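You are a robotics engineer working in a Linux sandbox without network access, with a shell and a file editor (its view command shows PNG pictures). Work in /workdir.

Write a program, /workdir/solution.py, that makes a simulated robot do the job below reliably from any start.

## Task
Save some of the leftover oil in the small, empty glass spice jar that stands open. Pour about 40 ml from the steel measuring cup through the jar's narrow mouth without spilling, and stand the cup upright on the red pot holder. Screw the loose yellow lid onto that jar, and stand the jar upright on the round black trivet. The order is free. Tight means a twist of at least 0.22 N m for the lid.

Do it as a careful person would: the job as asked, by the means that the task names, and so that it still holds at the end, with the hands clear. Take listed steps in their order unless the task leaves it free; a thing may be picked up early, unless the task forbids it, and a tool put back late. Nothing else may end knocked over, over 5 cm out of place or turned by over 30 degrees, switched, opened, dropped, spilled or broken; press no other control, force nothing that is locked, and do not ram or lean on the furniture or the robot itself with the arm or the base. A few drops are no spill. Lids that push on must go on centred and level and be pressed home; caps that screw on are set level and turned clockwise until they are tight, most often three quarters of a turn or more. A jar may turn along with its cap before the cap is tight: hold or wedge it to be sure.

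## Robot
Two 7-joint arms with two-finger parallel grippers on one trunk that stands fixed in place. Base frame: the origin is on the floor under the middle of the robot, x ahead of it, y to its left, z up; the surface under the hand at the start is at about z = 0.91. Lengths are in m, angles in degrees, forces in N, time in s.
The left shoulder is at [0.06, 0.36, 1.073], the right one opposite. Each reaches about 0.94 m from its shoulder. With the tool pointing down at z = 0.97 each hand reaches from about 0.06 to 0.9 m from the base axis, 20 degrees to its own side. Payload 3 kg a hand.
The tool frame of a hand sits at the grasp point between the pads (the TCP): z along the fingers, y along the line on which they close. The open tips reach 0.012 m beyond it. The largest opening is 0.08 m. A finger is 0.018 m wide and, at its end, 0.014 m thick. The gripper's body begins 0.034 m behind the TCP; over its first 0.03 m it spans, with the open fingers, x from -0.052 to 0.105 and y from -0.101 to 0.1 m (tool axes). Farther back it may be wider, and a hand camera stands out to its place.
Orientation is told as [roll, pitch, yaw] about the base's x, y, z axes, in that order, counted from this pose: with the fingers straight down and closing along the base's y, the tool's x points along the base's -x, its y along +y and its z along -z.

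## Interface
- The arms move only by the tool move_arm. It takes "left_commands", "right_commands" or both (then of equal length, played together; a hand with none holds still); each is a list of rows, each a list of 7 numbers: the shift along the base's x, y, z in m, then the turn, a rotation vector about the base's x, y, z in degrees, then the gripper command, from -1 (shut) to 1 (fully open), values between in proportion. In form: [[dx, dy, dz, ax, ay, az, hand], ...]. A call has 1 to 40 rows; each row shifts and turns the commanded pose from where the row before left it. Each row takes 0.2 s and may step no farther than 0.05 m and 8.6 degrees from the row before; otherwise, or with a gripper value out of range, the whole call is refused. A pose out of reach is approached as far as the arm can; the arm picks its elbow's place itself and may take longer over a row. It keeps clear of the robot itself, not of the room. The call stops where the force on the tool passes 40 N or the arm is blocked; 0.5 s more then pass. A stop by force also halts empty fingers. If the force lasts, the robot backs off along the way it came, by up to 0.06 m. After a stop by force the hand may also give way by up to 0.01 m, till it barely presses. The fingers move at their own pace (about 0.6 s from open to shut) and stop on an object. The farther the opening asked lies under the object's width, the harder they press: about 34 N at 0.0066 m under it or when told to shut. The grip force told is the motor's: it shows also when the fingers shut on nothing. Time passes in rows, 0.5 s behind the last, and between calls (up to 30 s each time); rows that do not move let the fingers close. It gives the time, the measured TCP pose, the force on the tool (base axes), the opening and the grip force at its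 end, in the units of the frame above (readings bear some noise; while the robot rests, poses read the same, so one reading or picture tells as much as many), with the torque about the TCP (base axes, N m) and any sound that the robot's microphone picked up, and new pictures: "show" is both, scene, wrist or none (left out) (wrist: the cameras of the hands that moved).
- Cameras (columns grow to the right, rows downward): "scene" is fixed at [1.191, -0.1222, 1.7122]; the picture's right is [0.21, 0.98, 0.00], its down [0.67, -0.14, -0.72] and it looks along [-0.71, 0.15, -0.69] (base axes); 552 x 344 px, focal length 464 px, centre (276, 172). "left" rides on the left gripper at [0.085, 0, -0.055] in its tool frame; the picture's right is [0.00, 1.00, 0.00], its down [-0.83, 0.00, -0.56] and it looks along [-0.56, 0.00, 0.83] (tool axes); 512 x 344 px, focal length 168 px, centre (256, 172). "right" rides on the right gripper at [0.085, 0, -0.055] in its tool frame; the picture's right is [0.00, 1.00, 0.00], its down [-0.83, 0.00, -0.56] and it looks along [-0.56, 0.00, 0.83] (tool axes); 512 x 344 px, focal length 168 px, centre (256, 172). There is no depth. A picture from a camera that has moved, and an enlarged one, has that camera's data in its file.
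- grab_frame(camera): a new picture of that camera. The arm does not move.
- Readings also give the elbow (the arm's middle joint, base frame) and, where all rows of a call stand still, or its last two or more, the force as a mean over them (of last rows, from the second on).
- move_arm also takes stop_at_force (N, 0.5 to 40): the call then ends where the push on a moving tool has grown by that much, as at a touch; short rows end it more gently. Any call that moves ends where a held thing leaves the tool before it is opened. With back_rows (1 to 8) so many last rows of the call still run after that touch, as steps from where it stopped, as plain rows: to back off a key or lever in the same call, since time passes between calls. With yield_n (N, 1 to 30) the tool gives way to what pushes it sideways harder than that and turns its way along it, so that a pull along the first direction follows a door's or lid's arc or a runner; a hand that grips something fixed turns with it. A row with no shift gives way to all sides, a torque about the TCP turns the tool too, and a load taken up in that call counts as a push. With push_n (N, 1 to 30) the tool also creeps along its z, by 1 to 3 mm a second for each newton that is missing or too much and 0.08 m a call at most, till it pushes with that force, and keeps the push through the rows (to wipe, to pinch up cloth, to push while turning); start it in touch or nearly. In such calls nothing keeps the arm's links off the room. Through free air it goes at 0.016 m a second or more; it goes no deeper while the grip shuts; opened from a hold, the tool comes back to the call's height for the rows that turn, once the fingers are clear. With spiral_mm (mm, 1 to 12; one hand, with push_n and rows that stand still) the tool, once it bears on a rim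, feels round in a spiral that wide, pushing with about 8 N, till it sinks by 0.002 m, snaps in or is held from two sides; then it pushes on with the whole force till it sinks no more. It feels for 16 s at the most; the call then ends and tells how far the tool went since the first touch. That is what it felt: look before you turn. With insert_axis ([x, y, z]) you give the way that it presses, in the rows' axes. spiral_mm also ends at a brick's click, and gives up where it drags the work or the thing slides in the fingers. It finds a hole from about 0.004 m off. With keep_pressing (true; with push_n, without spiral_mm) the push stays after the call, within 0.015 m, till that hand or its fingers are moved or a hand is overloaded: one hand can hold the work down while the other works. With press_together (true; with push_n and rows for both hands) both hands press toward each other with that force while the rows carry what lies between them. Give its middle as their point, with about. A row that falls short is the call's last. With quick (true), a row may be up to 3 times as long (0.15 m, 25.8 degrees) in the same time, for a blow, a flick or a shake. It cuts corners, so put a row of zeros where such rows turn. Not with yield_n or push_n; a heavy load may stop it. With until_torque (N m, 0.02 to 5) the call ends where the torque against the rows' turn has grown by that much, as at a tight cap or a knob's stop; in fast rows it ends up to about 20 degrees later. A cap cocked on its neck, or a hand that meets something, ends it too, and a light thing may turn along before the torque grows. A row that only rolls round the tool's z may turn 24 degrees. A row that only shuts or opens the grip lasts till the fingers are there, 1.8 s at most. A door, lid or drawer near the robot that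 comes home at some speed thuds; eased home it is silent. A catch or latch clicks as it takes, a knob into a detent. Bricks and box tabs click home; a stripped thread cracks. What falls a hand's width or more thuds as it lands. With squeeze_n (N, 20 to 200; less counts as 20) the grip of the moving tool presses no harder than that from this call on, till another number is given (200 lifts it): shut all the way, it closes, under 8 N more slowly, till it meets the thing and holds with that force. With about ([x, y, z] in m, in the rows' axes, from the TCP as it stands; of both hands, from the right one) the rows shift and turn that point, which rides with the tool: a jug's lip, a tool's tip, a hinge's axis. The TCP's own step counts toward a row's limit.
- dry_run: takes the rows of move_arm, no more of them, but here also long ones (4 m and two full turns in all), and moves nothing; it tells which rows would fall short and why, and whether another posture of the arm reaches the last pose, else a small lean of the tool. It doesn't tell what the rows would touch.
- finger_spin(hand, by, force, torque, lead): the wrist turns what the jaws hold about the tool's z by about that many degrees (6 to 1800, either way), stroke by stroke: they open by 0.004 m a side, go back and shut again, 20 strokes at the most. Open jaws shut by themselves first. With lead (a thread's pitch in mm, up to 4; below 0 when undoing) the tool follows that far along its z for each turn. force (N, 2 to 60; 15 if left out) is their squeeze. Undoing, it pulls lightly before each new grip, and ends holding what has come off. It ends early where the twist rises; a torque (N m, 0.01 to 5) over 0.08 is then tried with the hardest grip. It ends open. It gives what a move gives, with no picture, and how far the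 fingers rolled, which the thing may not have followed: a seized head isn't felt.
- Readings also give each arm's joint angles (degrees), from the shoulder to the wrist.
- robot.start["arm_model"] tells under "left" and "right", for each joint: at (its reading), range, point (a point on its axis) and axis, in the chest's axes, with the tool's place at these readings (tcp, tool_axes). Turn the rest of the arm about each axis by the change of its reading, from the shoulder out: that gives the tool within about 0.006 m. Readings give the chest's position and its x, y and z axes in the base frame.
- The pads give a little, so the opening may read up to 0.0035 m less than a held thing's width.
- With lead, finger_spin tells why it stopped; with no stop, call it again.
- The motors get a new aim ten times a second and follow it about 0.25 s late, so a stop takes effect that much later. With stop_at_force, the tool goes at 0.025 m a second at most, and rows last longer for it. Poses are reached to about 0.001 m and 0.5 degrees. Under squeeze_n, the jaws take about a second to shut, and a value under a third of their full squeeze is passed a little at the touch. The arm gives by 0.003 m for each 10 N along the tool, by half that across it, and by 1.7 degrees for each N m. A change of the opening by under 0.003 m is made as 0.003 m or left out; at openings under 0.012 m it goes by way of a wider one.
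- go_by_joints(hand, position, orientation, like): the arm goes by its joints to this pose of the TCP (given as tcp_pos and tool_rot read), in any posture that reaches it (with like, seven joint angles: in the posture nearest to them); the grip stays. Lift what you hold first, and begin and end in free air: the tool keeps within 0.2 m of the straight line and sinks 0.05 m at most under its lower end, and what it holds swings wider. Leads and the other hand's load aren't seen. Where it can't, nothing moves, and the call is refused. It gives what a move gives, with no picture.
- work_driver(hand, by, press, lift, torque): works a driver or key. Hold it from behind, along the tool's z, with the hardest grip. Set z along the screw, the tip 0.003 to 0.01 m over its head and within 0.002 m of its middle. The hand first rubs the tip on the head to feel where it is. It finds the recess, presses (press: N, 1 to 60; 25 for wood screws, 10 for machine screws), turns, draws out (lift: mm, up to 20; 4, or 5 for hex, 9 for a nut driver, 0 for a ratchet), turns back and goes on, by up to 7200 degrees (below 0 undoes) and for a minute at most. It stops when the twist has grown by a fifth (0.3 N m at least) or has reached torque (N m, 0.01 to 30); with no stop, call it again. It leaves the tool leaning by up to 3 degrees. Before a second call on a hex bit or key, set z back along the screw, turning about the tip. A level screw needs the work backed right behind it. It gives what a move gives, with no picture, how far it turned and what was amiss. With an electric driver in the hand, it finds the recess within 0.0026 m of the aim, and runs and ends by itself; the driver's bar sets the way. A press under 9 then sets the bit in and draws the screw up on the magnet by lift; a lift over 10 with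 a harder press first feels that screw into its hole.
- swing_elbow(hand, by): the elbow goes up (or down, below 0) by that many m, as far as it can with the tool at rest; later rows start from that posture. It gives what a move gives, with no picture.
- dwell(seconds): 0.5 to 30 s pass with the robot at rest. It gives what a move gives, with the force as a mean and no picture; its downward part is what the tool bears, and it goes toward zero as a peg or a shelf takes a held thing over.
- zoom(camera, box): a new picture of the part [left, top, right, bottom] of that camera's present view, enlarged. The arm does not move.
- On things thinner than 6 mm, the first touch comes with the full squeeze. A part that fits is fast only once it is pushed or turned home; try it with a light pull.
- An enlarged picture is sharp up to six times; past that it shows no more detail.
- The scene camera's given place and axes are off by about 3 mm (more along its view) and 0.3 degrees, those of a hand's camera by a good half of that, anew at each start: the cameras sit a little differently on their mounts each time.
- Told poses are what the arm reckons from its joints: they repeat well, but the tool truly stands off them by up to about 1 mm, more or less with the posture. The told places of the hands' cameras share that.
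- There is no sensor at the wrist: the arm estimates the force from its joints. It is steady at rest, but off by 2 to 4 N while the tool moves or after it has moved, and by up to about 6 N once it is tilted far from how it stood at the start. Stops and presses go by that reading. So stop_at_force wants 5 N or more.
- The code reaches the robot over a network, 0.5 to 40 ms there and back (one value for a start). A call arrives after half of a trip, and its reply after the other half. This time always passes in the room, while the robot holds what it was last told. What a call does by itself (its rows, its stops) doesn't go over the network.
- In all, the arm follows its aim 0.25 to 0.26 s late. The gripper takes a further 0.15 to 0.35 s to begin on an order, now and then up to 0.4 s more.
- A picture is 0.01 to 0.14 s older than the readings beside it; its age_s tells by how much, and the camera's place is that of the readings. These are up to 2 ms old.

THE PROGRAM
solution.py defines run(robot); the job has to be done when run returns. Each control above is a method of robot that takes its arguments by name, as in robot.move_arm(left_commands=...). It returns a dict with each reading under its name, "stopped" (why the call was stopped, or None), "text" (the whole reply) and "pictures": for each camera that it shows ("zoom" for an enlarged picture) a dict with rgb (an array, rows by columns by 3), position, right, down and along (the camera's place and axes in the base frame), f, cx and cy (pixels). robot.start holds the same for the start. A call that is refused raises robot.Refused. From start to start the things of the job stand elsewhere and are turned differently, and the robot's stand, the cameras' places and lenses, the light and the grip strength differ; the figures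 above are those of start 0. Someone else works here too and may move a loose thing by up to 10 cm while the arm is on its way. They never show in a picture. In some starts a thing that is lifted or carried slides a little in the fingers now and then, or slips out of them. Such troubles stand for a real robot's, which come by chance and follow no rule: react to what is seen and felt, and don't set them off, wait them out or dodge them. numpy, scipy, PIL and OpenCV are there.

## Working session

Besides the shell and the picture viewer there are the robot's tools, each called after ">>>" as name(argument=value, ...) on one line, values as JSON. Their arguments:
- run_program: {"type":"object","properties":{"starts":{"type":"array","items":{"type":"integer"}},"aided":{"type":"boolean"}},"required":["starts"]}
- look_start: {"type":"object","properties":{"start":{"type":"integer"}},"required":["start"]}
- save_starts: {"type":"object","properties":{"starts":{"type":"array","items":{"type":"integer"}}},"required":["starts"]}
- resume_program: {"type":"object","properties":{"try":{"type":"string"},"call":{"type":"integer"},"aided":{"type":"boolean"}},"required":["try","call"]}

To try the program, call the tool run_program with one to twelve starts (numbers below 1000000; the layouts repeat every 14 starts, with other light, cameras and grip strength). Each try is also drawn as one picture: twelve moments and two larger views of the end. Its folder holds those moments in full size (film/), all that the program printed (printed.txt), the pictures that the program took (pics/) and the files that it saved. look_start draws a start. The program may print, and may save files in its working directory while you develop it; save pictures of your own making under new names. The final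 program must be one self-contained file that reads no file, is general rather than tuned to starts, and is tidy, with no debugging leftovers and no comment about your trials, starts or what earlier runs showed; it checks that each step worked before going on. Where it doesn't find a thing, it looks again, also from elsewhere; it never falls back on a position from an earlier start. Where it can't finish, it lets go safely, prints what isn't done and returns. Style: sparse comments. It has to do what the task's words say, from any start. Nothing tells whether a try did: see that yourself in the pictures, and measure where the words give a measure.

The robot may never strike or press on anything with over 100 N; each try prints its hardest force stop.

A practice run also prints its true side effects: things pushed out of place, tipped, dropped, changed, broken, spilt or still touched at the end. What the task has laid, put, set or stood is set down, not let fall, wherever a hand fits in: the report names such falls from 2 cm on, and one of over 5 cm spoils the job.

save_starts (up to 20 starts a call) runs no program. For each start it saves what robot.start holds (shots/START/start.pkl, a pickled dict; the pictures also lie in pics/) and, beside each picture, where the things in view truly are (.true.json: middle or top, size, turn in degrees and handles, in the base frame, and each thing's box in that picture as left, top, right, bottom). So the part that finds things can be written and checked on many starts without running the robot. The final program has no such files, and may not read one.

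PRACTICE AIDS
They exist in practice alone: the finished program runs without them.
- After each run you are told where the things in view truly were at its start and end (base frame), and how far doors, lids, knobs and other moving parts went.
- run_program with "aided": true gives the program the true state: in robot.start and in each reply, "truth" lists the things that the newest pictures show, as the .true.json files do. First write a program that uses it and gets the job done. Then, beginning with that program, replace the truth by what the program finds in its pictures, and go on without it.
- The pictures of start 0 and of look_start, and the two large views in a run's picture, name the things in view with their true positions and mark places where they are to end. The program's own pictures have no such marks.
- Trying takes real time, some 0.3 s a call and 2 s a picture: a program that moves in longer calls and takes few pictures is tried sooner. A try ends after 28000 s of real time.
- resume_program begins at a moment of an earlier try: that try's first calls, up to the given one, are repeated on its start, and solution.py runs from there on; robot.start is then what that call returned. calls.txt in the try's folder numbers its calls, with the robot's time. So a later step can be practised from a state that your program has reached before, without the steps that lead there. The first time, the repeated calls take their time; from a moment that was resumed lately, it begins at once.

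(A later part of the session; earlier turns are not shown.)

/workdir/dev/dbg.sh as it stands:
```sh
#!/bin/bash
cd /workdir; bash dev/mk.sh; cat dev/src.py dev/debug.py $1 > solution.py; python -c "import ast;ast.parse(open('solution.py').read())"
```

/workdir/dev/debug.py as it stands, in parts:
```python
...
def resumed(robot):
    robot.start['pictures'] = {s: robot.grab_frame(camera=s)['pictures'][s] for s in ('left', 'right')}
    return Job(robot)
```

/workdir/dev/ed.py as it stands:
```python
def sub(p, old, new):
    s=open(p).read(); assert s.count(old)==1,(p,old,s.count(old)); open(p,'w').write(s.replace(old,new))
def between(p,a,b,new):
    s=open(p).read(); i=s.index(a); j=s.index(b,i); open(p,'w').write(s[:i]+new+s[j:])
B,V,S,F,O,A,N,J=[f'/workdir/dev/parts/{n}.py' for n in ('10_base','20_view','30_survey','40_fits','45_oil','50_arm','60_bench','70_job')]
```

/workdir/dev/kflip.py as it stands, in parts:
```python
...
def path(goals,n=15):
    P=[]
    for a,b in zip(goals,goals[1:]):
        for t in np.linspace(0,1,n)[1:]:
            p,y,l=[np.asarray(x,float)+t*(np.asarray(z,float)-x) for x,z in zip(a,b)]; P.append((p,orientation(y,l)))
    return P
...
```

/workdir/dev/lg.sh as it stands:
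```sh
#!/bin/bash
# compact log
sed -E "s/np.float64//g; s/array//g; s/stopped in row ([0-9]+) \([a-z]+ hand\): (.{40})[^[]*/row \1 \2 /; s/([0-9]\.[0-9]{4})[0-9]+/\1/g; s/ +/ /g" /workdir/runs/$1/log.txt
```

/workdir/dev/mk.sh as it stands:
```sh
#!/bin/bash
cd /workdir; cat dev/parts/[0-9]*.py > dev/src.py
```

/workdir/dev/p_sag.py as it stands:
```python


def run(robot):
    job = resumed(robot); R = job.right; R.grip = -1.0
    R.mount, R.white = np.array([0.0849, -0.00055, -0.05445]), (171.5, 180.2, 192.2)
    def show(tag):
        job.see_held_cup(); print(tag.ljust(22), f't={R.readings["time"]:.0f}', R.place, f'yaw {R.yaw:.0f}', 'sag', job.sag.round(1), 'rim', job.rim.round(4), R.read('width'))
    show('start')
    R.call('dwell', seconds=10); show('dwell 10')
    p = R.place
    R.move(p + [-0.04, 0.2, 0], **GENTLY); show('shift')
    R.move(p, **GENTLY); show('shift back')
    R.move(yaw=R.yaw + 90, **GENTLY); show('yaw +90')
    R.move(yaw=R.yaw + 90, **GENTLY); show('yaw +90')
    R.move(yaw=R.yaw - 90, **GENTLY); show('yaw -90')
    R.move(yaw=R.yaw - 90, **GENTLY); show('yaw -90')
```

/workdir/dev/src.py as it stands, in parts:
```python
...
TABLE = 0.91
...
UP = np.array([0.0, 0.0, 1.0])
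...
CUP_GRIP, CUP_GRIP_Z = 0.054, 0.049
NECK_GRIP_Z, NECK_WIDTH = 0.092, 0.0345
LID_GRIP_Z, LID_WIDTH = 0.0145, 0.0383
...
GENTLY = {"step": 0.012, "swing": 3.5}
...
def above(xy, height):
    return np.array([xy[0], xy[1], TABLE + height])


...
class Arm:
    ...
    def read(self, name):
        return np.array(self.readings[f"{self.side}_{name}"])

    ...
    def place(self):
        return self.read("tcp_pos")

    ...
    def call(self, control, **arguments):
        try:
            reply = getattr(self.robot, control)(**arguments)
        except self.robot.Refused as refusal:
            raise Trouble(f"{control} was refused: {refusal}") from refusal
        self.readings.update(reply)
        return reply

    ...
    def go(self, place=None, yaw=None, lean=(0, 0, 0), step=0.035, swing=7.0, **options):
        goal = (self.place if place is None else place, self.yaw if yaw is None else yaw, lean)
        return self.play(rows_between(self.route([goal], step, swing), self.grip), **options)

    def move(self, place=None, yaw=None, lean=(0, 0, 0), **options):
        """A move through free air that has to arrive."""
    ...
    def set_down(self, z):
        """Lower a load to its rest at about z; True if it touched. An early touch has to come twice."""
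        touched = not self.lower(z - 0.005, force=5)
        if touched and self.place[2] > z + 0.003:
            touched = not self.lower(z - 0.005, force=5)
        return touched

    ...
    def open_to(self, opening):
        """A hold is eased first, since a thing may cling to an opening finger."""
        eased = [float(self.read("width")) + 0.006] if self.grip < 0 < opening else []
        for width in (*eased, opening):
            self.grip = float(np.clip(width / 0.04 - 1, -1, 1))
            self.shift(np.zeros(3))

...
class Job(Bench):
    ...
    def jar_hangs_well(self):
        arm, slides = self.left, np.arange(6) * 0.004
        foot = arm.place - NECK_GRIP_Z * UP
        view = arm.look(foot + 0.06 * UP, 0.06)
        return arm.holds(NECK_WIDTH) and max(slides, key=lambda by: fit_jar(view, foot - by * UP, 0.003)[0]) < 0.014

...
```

>>> resume_program(try="059_start640011", call=90)

```text
start 640011: the program crashed; ended at 127 s after 10 calls; force stops 0; side effects: measuring cup is still touched; picture: runs/061_start640011/film.png
truly, at the start (base frame, m): measuring cup middle [0.679, -0.052, 0.936], turned 1.0 degrees; paprika jar middle [0.525, 0.224, 0.96], turned -126.0 degrees; pot holder middle [0.58, -0.29, 0.916], turned 90.0 degrees; trivet top [0.754, 0.271, 0.928], turned 148.0 degrees; lid middle [0.54, -0.43, 1.004], turned 90.0 degrees; lid middle [0.52, 0.12, 0.919], turned 90.0 degrees; oregano jar middle [0.54, -0.43, 0.96], turned 90.0 degrees; stoneware crock middle [1.0, -0.1, 1.043], turned -19.0 degrees
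truly, at the end (base frame, m): measuring cup middle [0.645, 0.123, 1.083], turned 1.0 degrees; paprika jar middle [0.65, 0.161, 0.96], turned -126.0 degrees; pot holder middle [0.58, -0.29, 0.916], turned 90.0 degrees; trivet top [0.754, 0.271, 0.928], turned 148.0 degrees; lid middle [0.52, 0.12, 0.919], turned 90.0 degrees; trivet middle [0.754, 0.271, 0.919], turned 148.0 degrees; stoneware crock middle [1.0, -0.1, 1.043], turned -19.0 degrees; slow cooker middle [1.0, -0.1, 0.998], turned -19.0 degrees
truly, parts that move: heat dial turns from 0 (shut) to 180 (open) degrees: 0 at the start, 0 to 0 on the way, 0 at the end
start                  t=109 [ 0.6911 -0.0508  1.1096] yaw 1 sag [ 0.  -5.9  0. ] rim [0.0543 0.0004 0.0034] 0.0171
dwell 10               t=122 [ 0.6911 -0.0508  1.1096] yaw 1 sag [ 0.  -5.1  0. ] rim [0.054  0.0005 0.0034] 0.0171
Traceback (most recent call last):
  File "solution.py", line 1472, in run
    R.move(p + [-0.04, 0.2, 0], **GENTLY); show('shift')
    ~~~~~~^^^^^^^^^^^^^^^^^^^^^^^^^^^^^^^
  File "solution.py", line 625, in move
    require(np.linalg.norm(self.place - place) < 0.006 and abs(self.yaw - yaw) < 3,
    ~~~~~~~^^^^^^^^^^^^^^^^^^^^^^^^^^^^^^^^^^^^^^^^^^^^^^^^^^^^^^^^^^^^^^^^^^^^^^^^
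  File "solution.py", line 58, in require
    raise Trouble(trouble)
<run_path>.Trouble: the right hand did not get where it should
```

```bash
cd /workdir && python - <<'E'
s=open('dev/p_sag.py').read()
i=s.index("    R.call('dwell'")
s=s[:i]+'''    p = R.place; q = p + [-0.13, 0.05, 0]
    R.move(q, **GENTLY); show('shift')
    R.move(p, **GENTLY); show('shift back')
    R.move(q, **GENTLY); show('shift')
    for by in (70, 70, 70, -70, -70, -70):
        R.move(yaw=R.yaw + by, **GENTLY); show(f'yaw {by}')
    R.move(q - 0.05 * UP, **GENTLY); show('down')
    R.move(q, **GENTLY); show('up')
'''
open('dev/p_sag.py','w').write(s)
E
bash dev/dbg.sh dev/p_sag.py
```

```text
(no output)
```

>>> resume_program(try="059_start640011", call=90)

```text
start 640011: the program ran to its end; ended at 167 s after 37 calls; force stops 0; side effects: measuring cup is still touched; picture: runs/062_start640011/film.png
truly, at the start (base frame, m): measuring cup middle [0.679, -0.052, 0.936], turned 1.0 degrees; paprika jar middle [0.525, 0.224, 0.96], turned -126.0 degrees; pot holder middle [0.58, -0.29, 0.916], turned 90.0 degrees; trivet top [0.754, 0.271, 0.928], turned 148.0 degrees; lid middle [0.54, -0.43, 1.004], turned 90.0 degrees; lid middle [0.52, 0.12, 0.919], turned 90.0 degrees; oregano jar middle [0.54, -0.43, 0.96], turned 90.0 degrees; stoneware crock middle [1.0, -0.1, 1.043], turned -19.0 degrees
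truly, at the end (base frame, m): measuring cup middle [0.555, -0.001, 1.083], turned 1.0 degrees; paprika jar middle [0.65, 0.161, 0.96], turned -126.0 degrees; pot holder middle [0.58, -0.29, 0.916], turned 90.0 degrees; trivet top [0.754, 0.271, 0.928], turned 148.0 degrees; lid middle [0.52, 0.12, 0.919], turned 90.0 degrees; trivet middle [0.754, 0.271, 0.919], turned 148.0 degrees; lid middle [0.54, -0.43, 1.004], turned 90.0 degrees
truly, parts that move: heat dial turns from 0 (shut) to 180 (open) degrees: 0 at the start, 0 to 0 on the way, 0 at the end
start                  t=109 [ 0.6911 -0.0508  1.1096] yaw 1 sag [ 0.  -1.5  0. ] rim [ 0.0545  0.     -0.0016] 0.0168
shift                  t=114 [ 0.5613 -0.0011  1.1094] yaw 1 sag [ 0.  -1.6  0. ] rim [ 0.0546  0.0001 -0.0016] 0.0168
shift back             t=118 [ 0.6908 -0.0505  1.1095] yaw 1 sag [0.  0.7 0. ] rim [ 0.0541  0.0003 -0.0017] 0.0168
shift                  t=123 [ 0.5611 -0.0014  1.1096] yaw 1 sag [ 0.  -1.8  0. ] rim [ 0.0546  0.0001 -0.0014] 0.0168
yaw 70                 t=129 [ 0.5611 -0.0005  1.11  ] yaw 71 sag [0.  0.3 0. ] rim [ 0.0541  0.0003 -0.0014] 0.0168
yaw 70                 t=136 [ 0.5615 -0.0008  1.1094] yaw 141 sag [0.  0.3 0. ] rim [ 0.0541  0.0001 -0.0015] 0.0168
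yaw 70                 t=142 [ 0.5614 -0.0007  1.1096] yaw 211 sag [0.  0.3 0. ] rim [ 0.0541  0.0002 -0.0015] 0.0168
yaw -70                t=148 [ 0.5613 -0.0009  1.1099] yaw 141 sag [0.  0.2 0. ] rim [ 0.0541  0.0001 -0.0014] 0.0168
yaw -70                t=154 [ 0.5618 -0.001   1.1094] yaw 71 sag [ 0.  -1.7  0. ] rim [ 0.0544  0.0002 -0.0013] 0.0168
yaw -70                t=161 [ 0.5615 -0.0008  1.1094] yaw 1 sag [ 0.  -7.6  0. ] rim [0.0547 0.0003 0.0045] 0.0171
down                   t=164 [ 0.5606 -0.0006  1.0599] yaw 1 sag [  0.  -13.1   0. ] rim [0.0541 0.0001 0.0101] 0.0171
up                     t=167 [ 0.5617 -0.0009  1.1096] yaw 1 sag [  0. -12.   0.] rim [0.0537 0.0001 0.01  ] 0.0171
```

```bash
cd /workdir && bash dev/dbg.sh
```

```text
(no output)
```

>>> run_program(starts=[530015,640027,640036,640033])

```text
start 530015: the program ran to its end; ended at 572 s after 351 calls; force stops 0; side effects: none; picture: runs/063_start530015/film.png
truly, at the start (base frame, m): measuring cup middle [0.406, 0.008, 0.936], turned 162.0 degrees; paprika jar middle [0.386, 0.151, 0.96], turned 133.0 degrees; pot holder middle [0.484, -0.213, 0.916], turned -17.0 degrees; trivet top [0.629, 0.232, 0.928], turned -59.0 degrees; trivet middle [0.629, 0.232, 0.919], turned -59.0 degrees; lid middle [0.47, 0.12, 0.919], turned 90.0 degrees
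truly, at the end (base frame, m): measuring cup middle [0.485, -0.193, 0.947], turned 74.0 degrees; paprika jar middle [0.629, 0.232, 0.978], turned -23.0 degrees; pot holder middle [0.484, -0.213, 0.916], turned -17.0 degrees; trivet top [0.629, 0.232, 0.928], turned -59.0 degrees; lid middle [0.45, -0.75, 1.087], turned 90.0 degrees; lid middle [0.49, -0.43, 1.004], turned 90.0 degrees; pepper mill middle [0.43, -0.65, 1.0], turned 90.0 degrees; salt shaker middle [0.48, -0.57, 0.954], turned 90.0 degrees; oregano jar middle [0.49, -0.43, 0.96], turned 90.0 degrees; hot sauce bottle middle [0.45, -0.75, 1.001], turned 90.0 degrees
truly, parts that move: heat dial turns from 0 (shut) to 180 (open) degrees: 0 at the start, 0 to 0 on the way, 0 at the end; kitchen timer's dial turns from 0 (shut) to 355 (open) degrees: 0 at the start, 0 to 0 on the way, 0 at the end
Trouble: the jar stands badly for the work.
The jar holds about 39 ml.
The lid is turned on with about 0.53 N m.
Done.

start 640027: the program ran to its end; ended at 616 s after 394 calls; force stops 0; side effects: none; picture: runs/063_start640027/film.png
truly, at the start (base frame, m): measuring cup middle [0.406, 0.008, 0.936], turned 162.0 degrees; paprika jar middle [0.386, 0.151, 0.96], turned 133.0 degrees; pot holder middle [0.484, -0.213, 0.916], turned -17.0 degrees; trivet top [0.629, 0.232, 0.928], turned -59.0 degrees; lid middle [0.49, -0.43, 1.004], turned 90.0 degrees; lid middle [0.47, 0.12, 0.919], turned 90.0 degrees; trivet middle [0.629, 0.232, 0.919], turned -59.0 degrees; stoneware crock middle [0.95, -0.1, 1.043], turned -19.0 degrees; oregano jar middle [0.49, -0.43, 0.96], turned 90.0 degrees
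truly, at the end (base frame, m): measuring cup middle [0.485, -0.196, 0.947], turned 74.0 degrees; paprika jar middle [0.633, 0.23, 0.978], turned -47.0 degrees; pot holder middle [0.484, -0.213, 0.916], turned -17.0 degrees; trivet top [0.629, 0.232, 0.928], turned -59.0 degrees; lid middle [0.49, -0.43, 1.004], turned 90.0 degrees; pepper mill middle [0.43, -0.65, 1.0], turned 90.0 degrees; salt shaker middle [0.48, -0.57, 0.954], turned 90.0 degrees; oregano jar middle [0.49, -0.43, 0.96], turned 90.0 degrees
truly, parts that move: heat dial turns from 0 (shut) to 180 (open) degrees: 0 at the start, 0 to 0 on the way, 0 at the end; kitchen timer's dial turns from 0 (shut) to 355 (open) degrees: 0 at the start, 0 to 0 on the way, 0 at the end
Trouble: the jar stands badly for the work.
Trouble: stopped in row 4 (right hand): the held thing left the tool.
The jar holds about 39 ml.
The lid is turned on with about 0.69 N m.
Done.

start 640036: the program ran to its end; ended at 498 s after 291 calls; force stops 0; side effects: none; picture: runs/063_start640036/film.png
truly, at the start (base frame, m): measuring cup middle [0.74, -0.129, 0.936], turned -126.0 degrees; paprika jar middle [0.787, 0.09, 0.96], turned 98.0 degrees; pot holder middle [0.63, -0.34, 0.916], turned 90.0 degrees; trivet top [0.669, 0.244, 0.928], turned -8.0 degrees; trivet middle [0.669, 0.244, 0.919], turned -8.0 degrees; lid middle [0.59, -0.48, 1.004], turned 90.0 degrees; lid middle [0.57, 0.07, 0.919], turned 90.0 degrees; oregano jar middle [0.59, -0.48, 0.96], turned 90.0 degrees
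truly, at the end (base frame, m): measuring cup middle [0.643, -0.313, 0.947], turned 75.0 degrees; paprika jar middle [0.666, 0.245, 0.978], turned -75.0 degrees; pot holder middle [0.63, -0.34, 0.916], turned 90.0 degrees; trivet top [0.669, 0.244, 0.928], turned -8.0 degrees; lid middle [0.59, -0.48, 1.004], turned 90.0 degrees; pepper mill middle [0.53, -0.7, 1.0], turned 90.0 degrees; oregano jar middle [0.59, -0.48, 0.96], turned 90.0 degrees; salt shaker middle [0.58, -0.62, 0.954], turned 90.0 degrees
truly, parts that move: heat dial turns from 0 (shut) to 180 (open) degrees: 0 at the start, 0 to 0 on the way, 0 at the end; kitchen timer's dial turns from 0 (shut) to 355 (open) degrees: 0 at the start, 0 to 0 on the way, 0 at the end
The jar holds about 39 ml.
The lid is turned on with about 0.54 N m.
Done.

start 640033: the program ran to its end; ended at 494 s after 291 calls; force stops 0; side effects: none; picture: runs/063_start640033/film.png
truly, at the start (base frame, m): measuring cup middle [0.441, -0.02, 0.936], turned -75.0 degrees; paprika jar middle [0.553, 0.009, 0.96], turned 10.0 degrees; pot holder middle [0.58, -0.24, 0.916], turned 90.0 degrees; trivet top [0.715, 0.293, 0.928], turned 10.0 degrees; lid middle [0.54, -0.38, 1.004], turned 90.0 degrees; oregano jar middle [0.54, -0.38, 0.96], turned 90.0 degrees; lid middle [0.52, 0.17, 0.919], turned 90.0 degrees; salt shaker middle [0.53, -0.52, 0.954], turned 90.0 degrees
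truly, at the end (base frame, m): measuring cup middle [0.598, -0.212, 0.947], turned 75.0 degrees; paprika jar middle [0.718, 0.296, 0.978], turned 157.0 degrees; pot holder middle [0.58, -0.24, 0.916], turned 90.0 degrees; trivet top [0.715, 0.293, 0.928], turned 10.0 degrees; lid middle [0.5, -0.7, 1.087], turned 90.0 degrees; pepper mill middle [0.48, -0.6, 1.0], turned 90.0 degrees; lid middle [0.54, -0.38, 1.004], turned 90.0 degrees; hot sauce bottle middle [0.5, -0.7, 1.001], turned 90.0 degrees; salt shaker middle [0.53, -0.52, 0.954], turned 90.0 degrees; oregano jar middle [0.54, -0.38, 0.96], turned 90.0 degrees
truly, parts that move: heat dial turns from 0 (shut) to 180 (open) degrees: 0 at the start, 0 to 0 on the way, 0 at the end; kitchen timer's dial turns from 0 (shut) to 355 (open) degrees: 0 at the start, 0 to 0 on the way, 0 at the end
The jar holds about 38 ml.
The lid is turned on with about 0.54 N m.
Done.
```

```bash
cd /workdir && for s in 530015 640027; do echo == $s; bash dev/lg.sh 063_start$s | sed -n '/>> take_jar/,/>> pour/p' | grep -E "open_to \[0.0\]|<< jar_hangs|lower \[0.99|!!|TROUBLE|<< find|look left jar_hangs|fit_held" | sed -E 's/ yaw .* elb.*//; s/ F \[.*t=/ t=/' | awk '/look left jar_hangs/{printf "%s %s %s %s", $2,$(NF-3),$(NF-2),$(NF-1); next} {print}' | cut -c1-200 | head -50; done
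```

```text
== 530015
 . left open_to [0.0] {} at [0.3854 0.1517 1.0028] yaw 0.1 w 0.0332 g 35.0 t=45
t=47 at [0.3851 0.152<< jar_hangs_well False
 !! left move_arm row 3 the force on the tool changed by as much [] [0.3851 0.1518 1.0134] 0.032
 . left lower [0.997] {'force': 5} at [0.3851 0.1518 1.0134] yaw 0.1 w 0.0320 g 35.0 t=48
 !! left move_arm row 2 the force on the tool changed by as much [] [0.385 0.1517 1.0134] 0.032
 . left lower [0.997] {'force': 5} at [0.385 0.1517 1.0134] yaw 0.1 w 0.0320 g 35.0 t=49
<< find [0.3851 0.1519 0.91 ]
TROUBLE the jar stands badly for the work
<< find [0.3849 0.1516 0.91 ]
<< find [ 0.448 -0.0045 0.91 ]
<< find [0.385 0.1518 0.91 ]
 . left open_to [0.0] {} at [0.3839 0.1516 1.0025] yaw 0.1 w 0.0336 g 35.0 t=96
t=99 at [0.3854 0.1524<< jar_hangs_well True
t=102 at [0.4051 0.1597<< jar_hangs_well True
t=104 at [0.4247 0.1701<< jar_hangs_well True
t=108 at [0.4447 0.1797<< jar_hangs_well True
t=110 at [0.4652 0.1797<< jar_hangs_well True
t=113 at [0.4852 0.1798<< jar_hangs_well True
t=116 at [0.5047 0.1711<< jar_hangs_well True
t=119 at [0.5153 0.1594<< jar_hangs_well True
t=122 at [0.525 0.1397<< jar_hangs_well True
t=125 at [0.5344 0.1201<< jar_hangs_well True
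t=128 at [0.5455 0.1005<< jar_hangs_well True
t=130 at [0.5554 0.0799<< jar_hangs_well True
t=134 at [0.5644 0.0598<< jar_hangs_well True
t=136 at [0.5748 0.04<< jar_hangs_well True
 !! left move_arm row 4 the force on the tool changed by as much [] [0.5753 0.0401 1.0103] 0.032
 . left lower [0.997] {'force': 5} at [0.5753 0.0401 1.0103] yaw 0.1 w 0.0320 g 35.2 t=138
 !! left move_arm row 2 the force on the tool changed by as much [] [0.5753 0.0401 1.0103] 0.032
 . left lower [0.997] {'force': 5} at [0.5753 0.0401 1.0103] yaw 0.1 w 0.0320 g 34.8 t=139
<< find [0.5773 0.0398 0.91 ]
 . right lower [0.995] {} at [0.395 0.0117 0.9946] yaw 161.9 w 0.0500 g 0.1 t=167
 . right open_to [0.0] {} at [0.395 0.012 0.9595] yaw 161.9 w 0.0166 g 34.6 t=174
 fit_held_cup [] -> (0.8872, ([ 0.0536, 0. , -0.0019]), ([0. , 0.6366, 0. ]))
== 640027
 . left open_to [0.0] {} at [0.3859 0.1514 1.0033] yaw -0.0 w 0.0332 g 25.8 t=41
t=44 at [0.3862 0.151<< jar_hangs_well False
 !! left move_arm row 2 the force on the tool changed by as much [] [0.3862 0.151 1.0193] 0.0319
 . left lower [0.997] {'force': 5} at [0.3862 0.151 1.0193] yaw -0.0 w 0.0319 g 25.5 t=45
 !! left move_arm row 2 the force on the tool changed by as much [] [0.3863 0.151 1.0193] 0.0319
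 . left lower [0.997] {'force': 5} at [0.3863 0.151 1.0193] yaw -0.0 w 0.0319 g 25.8 t=46
<< find [0.3858 0.1514 0.91 ]
TROUBLE the jar stands badly for the work
<< find [0.3857 0.1512 0.91 ]
<< find [ 0.4475 -0.0043 0.91 ]
<< find [0.3859 0.1513 0.91 ]
 . left open_to [0.0] {} at [0.3855 0.1515 1.0025] yaw 0.0 w 0.0338 g 24.6 t=92
t=95 at [0.3862 0.1512<< jar_hangs_well True
t=98 at [0.4057 0.1593<< jar_hangs_well True
t=100 at [0.4154 0.1606<< jar_hangs_well True
t=103 at [0.4362 0.17<< jar_hangs_well True
t=106 at [0.456 0.1799<< jar_hangs_well True
t=109 at [0.4753 0.1801<< jar_hangs_well True
t=112 at [0.4963 0.17<< jar_hangs_well True
t=114 at [0.5161 0.1601<< jar_hangs_well True
t=117 at [0.5259 0.1496<< jar_hangs_well True
t=120 at [0.5356 0.1303<< jar_hangs_well True
t=123 at [0.5459 0.1098<< jar_hangs_well True
t=126 at [0.5557 0.0899<< jar_hangs_well True
t=129 at [0.5659 0.0701<< jar_hangs_well True
t=131 at [0.576 0.0503<< jar_hangs_well True
 !! left move_arm row 4 the force on the tool changed by as much [] [0.5762 0.0503 1.011 ] 0.0322
 . left lower [0.997] {'force': 5} at [0.5762 0.0503 1.011 ] yaw -0.0 w 0.0322 g 25.9 t=133
 !! left move_arm row 2 the force on the tool changed by as much [] [0.5762 0.0503 1.011 ] 0.0322
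 . left lower [0.997] {'force': 5} at [0.5762 0.0503 1.011 ] yaw -0.0 w 0.0322 g 26.3 t=134
<< find [0.5752 0.0503 0.91 ]
 . right lower [0.995] {} at [0.3933 0.0114 0.9951] yaw 162.5 w 0.0500 g 0.1 t=161
 . right open_to [0.0] {} at [0.3949 0.0115 0.9588] yaw 162.5 w 0.0167 g 27.1 t=168
 !! right move_arm row 4 the held thing left the tool; the comman ['stopped in row 4 (right hand): the held thing left the tool; the commanded pose is now the measured one'] [0.3945 0.0115 1.0049] 0.0
TROUBLE stopped in row 4 (right hand): the held thing left the tool
<< find [0.5754 0.0502 0.91 ]
<< find [ 0.4418 -0.0035 0.91 ]
 . right lower [0.995] {} at [0.3892 0.0137 0.9948] yaw 162.5 w 0.0500 g 0.0 t=203
 . right open_to [0.0] {} at [0.3898 0.0117 0.9595] yaw 163.5 w 0.0167 g 25.5 t=210
 fit_held_cup [] -> (0.9148, ([0.0539, 0.0005, 0.0028]), ([ 0. , -4.3502, 0. ]))
```

```bash
cd /workdir && sed -n 28,40p runs/063_start530015/calls.txt | tr '\n' ';'; cat > dev/p_neck.py <<'E'


def run(robot):
    job = resumed(robot); L = job.left; L.grip = 1.0
    at = L.place; yaw, lean = L.yaw, L.lean
    for z in (0.097, 0.092, 0.099, 0.095, 0.088, 0.084, 0.097, 0.092, 0.099, 0.095, 0.102):
        L.move(above(at, z), yaw, lean, step=0.005)
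        L.open_to(0); w0, z0, f0 = float(L.read('width')), L.place[2] - TABLE, L.read('contact_force')[2]
        L.go(above(at, z + 0.018), yaw, lean, step=0.004); w1 = float(L.read('width'))
        L.set_down(TABLE + z)
        print(f'z {z:.3f} gripped at {z0:.4f} Fz {f0} w {w0:.4f} -> {w1:.4f} slid {1000 * (L.place[2] - TABLE - z):.1f} mm')
        L.open_to(0.06)
E
bash dev/dbg.sh dev/p_neck.py
```

```text
28 37.0 s zoom;29 39.6 s move_arm;30 40.6 s dwell;31 40.6 s zoom;32 43.0 s move_arm;33 44.6 s move_arm;34 46.1 s move_arm;35 47.1 s dwell;36 47.2 s zoom;37 48.5 s move_arm;38 49.4 s move_arm;39 50.6 s move_arm;40 52.2 s move_arm;
```

>>> resume_program(try="063_start530015", call=32)

```text
start 530015: the program ran to its end; ended at 134 s after 72 calls; force stops 1, the hardest at 40 N; side effects: none; picture: runs/064_start530015/film.png
truly, at the start (base frame, m): measuring cup middle [0.406, 0.008, 0.936], turned 162.0 degrees; paprika jar middle [0.386, 0.151, 0.96], turned 133.0 degrees; pot holder middle [0.484, -0.213, 0.916], turned -17.0 degrees; trivet top [0.629, 0.232, 0.928], turned -59.0 degrees; trivet middle [0.629, 0.232, 0.919], turned -59.0 degrees; lid middle [0.47, 0.12, 0.919], turned 90.0 degrees
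truly, at the end (base frame, m): measuring cup middle [0.406, 0.008, 0.936], turned 162.0 degrees; paprika jar middle [0.384, 0.152, 0.96], turned 136.0 degrees; pot holder middle [0.484, -0.213, 0.916], turned -17.0 degrees; trivet top [0.629, 0.232, 0.928], turned -59.0 degrees; lid middle [0.47, 0.12, 0.919], turned 90.0 degrees; trivet middle [0.629, 0.232, 0.919], turned -59.0 degrees; lid middle [0.45, -0.75, 1.087], turned 90.0 degrees; lid middle [0.49, -0.43, 1.004], turned 90.0 degrees; pepper mill middle [0.43, -0.65, 1.0], turned 90.0 degrees; salt shaker middle [0.48, -0.57, 0.954], turned 90.0 degrees; oregano jar middle [0.49, -0.43, 0.96], turned 90.0 degrees; hot sauce bottle middle [0.45, -0.75, 1.001], turned 90.0 degrees
z 0.097 gripped at 0.0966 Fz -0.3 w 0.0324 -> 0.0324 slid 15.3 mm
z 0.092 gripped at 0.0926 Fz 2.7 w 0.0336 -> 0.0322 slid 2.7 mm
z 0.099 gripped at 0.0988 Fz 0.1 w 0.0322 -> 0.0322 slid -0.0 mm
z 0.095 gripped at 0.0953 Fz 1.4 w 0.0322 -> 0.0322 slid 0.3 mm
z 0.088 gripped at 0.0889 Fz 2.2 w 0.0362 -> 0.0320 slid 16.2 mm
z 0.084 gripped at 0.0844 Fz 1.4 w 0.0394 -> 0.0322 slid 10.7 mm
z 0.097 gripped at 0.0967 Fz -1.0 w 0.0322 -> 0.0322 slid -0.3 mm
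z 0.092 gripped at 0.0926 Fz 1.1 w 0.0332 -> 0.0322 slid 3.3 mm
z 0.099 gripped at 0.0990 Fz 0.4 w 0.0322 -> 0.0322 slid 0.3 mm
z 0.095 gripped at 0.0952 Fz -0.6 w 0.0322 -> 0.0322 slid 3.0 mm
z 0.102 gripped at 0.1022 Fz 0.2 w 0.0320 -> 0.0320 slid 0.2 mm
```

>>> resume_program(try="056_start530017", call=33)

```text
start 530017: the program ran to its end; ended at 135 s after 72 calls; force stops 0; side effects: none; picture: runs/065_start530017/film.png
truly, at the start (base frame, m): measuring cup middle [0.603, -0.022, 0.936], turned -140.0 degrees; paprika jar middle [0.794, 0.037, 0.96], turned -113.0 degrees; pot holder middle [0.63, -0.29, 0.916], turned 90.0 degrees; trivet top [0.729, 0.235, 0.928], turned -14.0 degrees; lid middle [0.59, -0.43, 1.004], turned 90.0 degrees; lid middle [0.57, 0.12, 0.919], turned 90.0 degrees; oregano jar middle [0.59, -0.43, 0.96], turned 90.0 degrees; trivet middle [0.729, 0.235, 0.919], turned -14.0 degrees
truly, at the end (base frame, m): measuring cup middle [0.603, -0.022, 0.936], turned -140.0 degrees; paprika jar middle [0.798, 0.036, 0.96], turned -102.0 degrees; pot holder middle [0.63, -0.29, 0.916], turned 90.0 degrees; trivet top [0.729, 0.235, 0.928], turned -14.0 degrees; trivet middle [0.729, 0.235, 0.919], turned -14.0 degrees; lid middle [0.57, 0.12, 0.919], turned 90.0 degrees; slow cooker middle [1.05, -0.1, 0.998], turned -19.0 degrees; stoneware crock middle [1.05, -0.1, 1.043], turned -19.0 degrees; heat dial middle [1.006, -0.226, 0.978], turned to 0.0 degrees (shut 0.0, open 180.0); lid middle [0.55, -0.75, 1.087], turned 90.0 degrees; pepper mill middle [0.53, -0.65, 1.0], turned 90.0 degrees; lid middle [0.59, -0.43, 1.004], turned 90.0 degrees; salt shaker middle [0.58, -0.57, 0.954],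 turned 90.0 degrees; oregano jar middle [0.59, -0.43, 0.96], turned 90.0 degrees; slow cooker cord middle [1.149, 0.285, 0.924]; kitchen timer's dial middle [1.085, 0.37, 0.958], turned to 0.0 degrees (shut 0.0, open 355.0)
truly, parts that move: heat dial turns from 0 (shut) to 180 (open) degrees: 0 at the start, 0 to 0 on the way, 0 at the end; kitchen timer's dial turns from 0 (shut) to 355 (open) degrees: 0 at the start, 0 to 0 on the way, 0 at the end
z 0.097 gripped at 0.0974 Fz -1.1 w 0.0332 -> 0.0000 slid 18.6 mm
z 0.092 gripped at 0.0926 Fz 0.8 w 0.0350 -> 0.0332 slid 2.9 mm
z 0.099 gripped at 0.0987 Fz -2.1 w 0.0332 -> 0.0332 slid -0.0 mm
z 0.095 gripped at 0.0949 Fz 0.0 w 0.0332 -> 0.0316 slid 16.5 mm
z 0.088 gripped at 0.0885 Fz 1.7 w 0.0375 -> 0.0325 slid 7.8 mm
z 0.084 gripped at 0.0842 Fz -1.0 w 0.0409 -> 0.0409 slid 0.2 mm
z 0.097 gripped at 0.0968 Fz -1.1 w 0.0325 -> 0.0325 slid -0.4 mm
z 0.092 gripped at 0.0930 Fz 1.3 w 0.0341 -> 0.0325 slid 3.3 mm
z 0.099 gripped at 0.0986 Fz -0.5 w 0.0325 -> 0.0325 slid -0.4 mm
z 0.095 gripped at 0.0957 Fz -0.3 w 0.0325 -> 0.0325 slid 0.6 mm
z 0.102 gripped at 0.1020 Fz -1.1 w 0.0325 -> 0.0325 slid -0.2 mm
```

```bash
cd /workdir && cat > /tmp/e5.py <<'E'
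import sys; sys.path.insert(0,'dev')
from ed import *
sub(B,'NECK_GRIP_Z, NECK_WIDTH = 0.092, 0.0345','NECK_GRIP_Z, NECK_WIDTH = 0.097, 0.033')
sub(J,'np.arange(6) * 0.004','np.arange(5) * 0.004')
sub(J,'0.003)[0]) < 0.014','0.003)[0]) < 0.01')
E
python /tmp/e5.py && bash dev/mk.sh && cp dev/src.py solution.py && cp -r dev/parts dev/bak/parts_v7 && cp solution.py dev/bak/final_v6.py && awk 'length>120' solution.py; grep -n "NECK_WIDTH\|NECK_GRIP_Z" solution.py | cut -c1-140; python - <<'E'
import ast,re
s=open('solution.py').read(); t=ast.parse(s)
names=[n.name for n in ast.walk(t) if isinstance(n,(ast.FunctionDef,ast.ClassDef))]+[x.id for n in t.body if isinstance(n,ast.Assign) for tg in n.targets for x in ast.walk(tg) if isinstance(x,ast.Name)]
print([n for n in names if len(re.findall(r'\b'+n+r'\b',s))<2])
E
wc -l solution.py
```

```text
35:NECK_GRIP_Z, NECK_WIDTH = 0.097, 0.033
882:        return [above(xy, NECK_GRIP_Z + 0.018 + under[way].max()) for xy in cells[way]]
890:        arm.travel(foot + NECK_GRIP_Z * UP + 0.09 * back, yaw, lean)
894:            reply = arm.go(foot + NECK_GRIP_Z * UP + distance * back, yaw, lean, step=0.005, stop_at_force=7)
897:        require(arm.holds(NECK_WIDTH), "the jar was not gripped")
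901:        foot = arm.place - NECK_GRIP_Z * UP
903:        return arm.holds(NECK_WIDTH) and max(slides, key=lambda by: fit_jar(view, foot - by * UP, 0.003)[0]) < 0.01
913:        if arm.holds(NECK_WIDTH):
914:            arm.set_down(TABLE + NECK_GRIP_Z)
1343:        jar_lost = self.capped and self.left.grip < 0 and self.left.read("width") < NECK_WIDTH
[]
1376 solution.py
```

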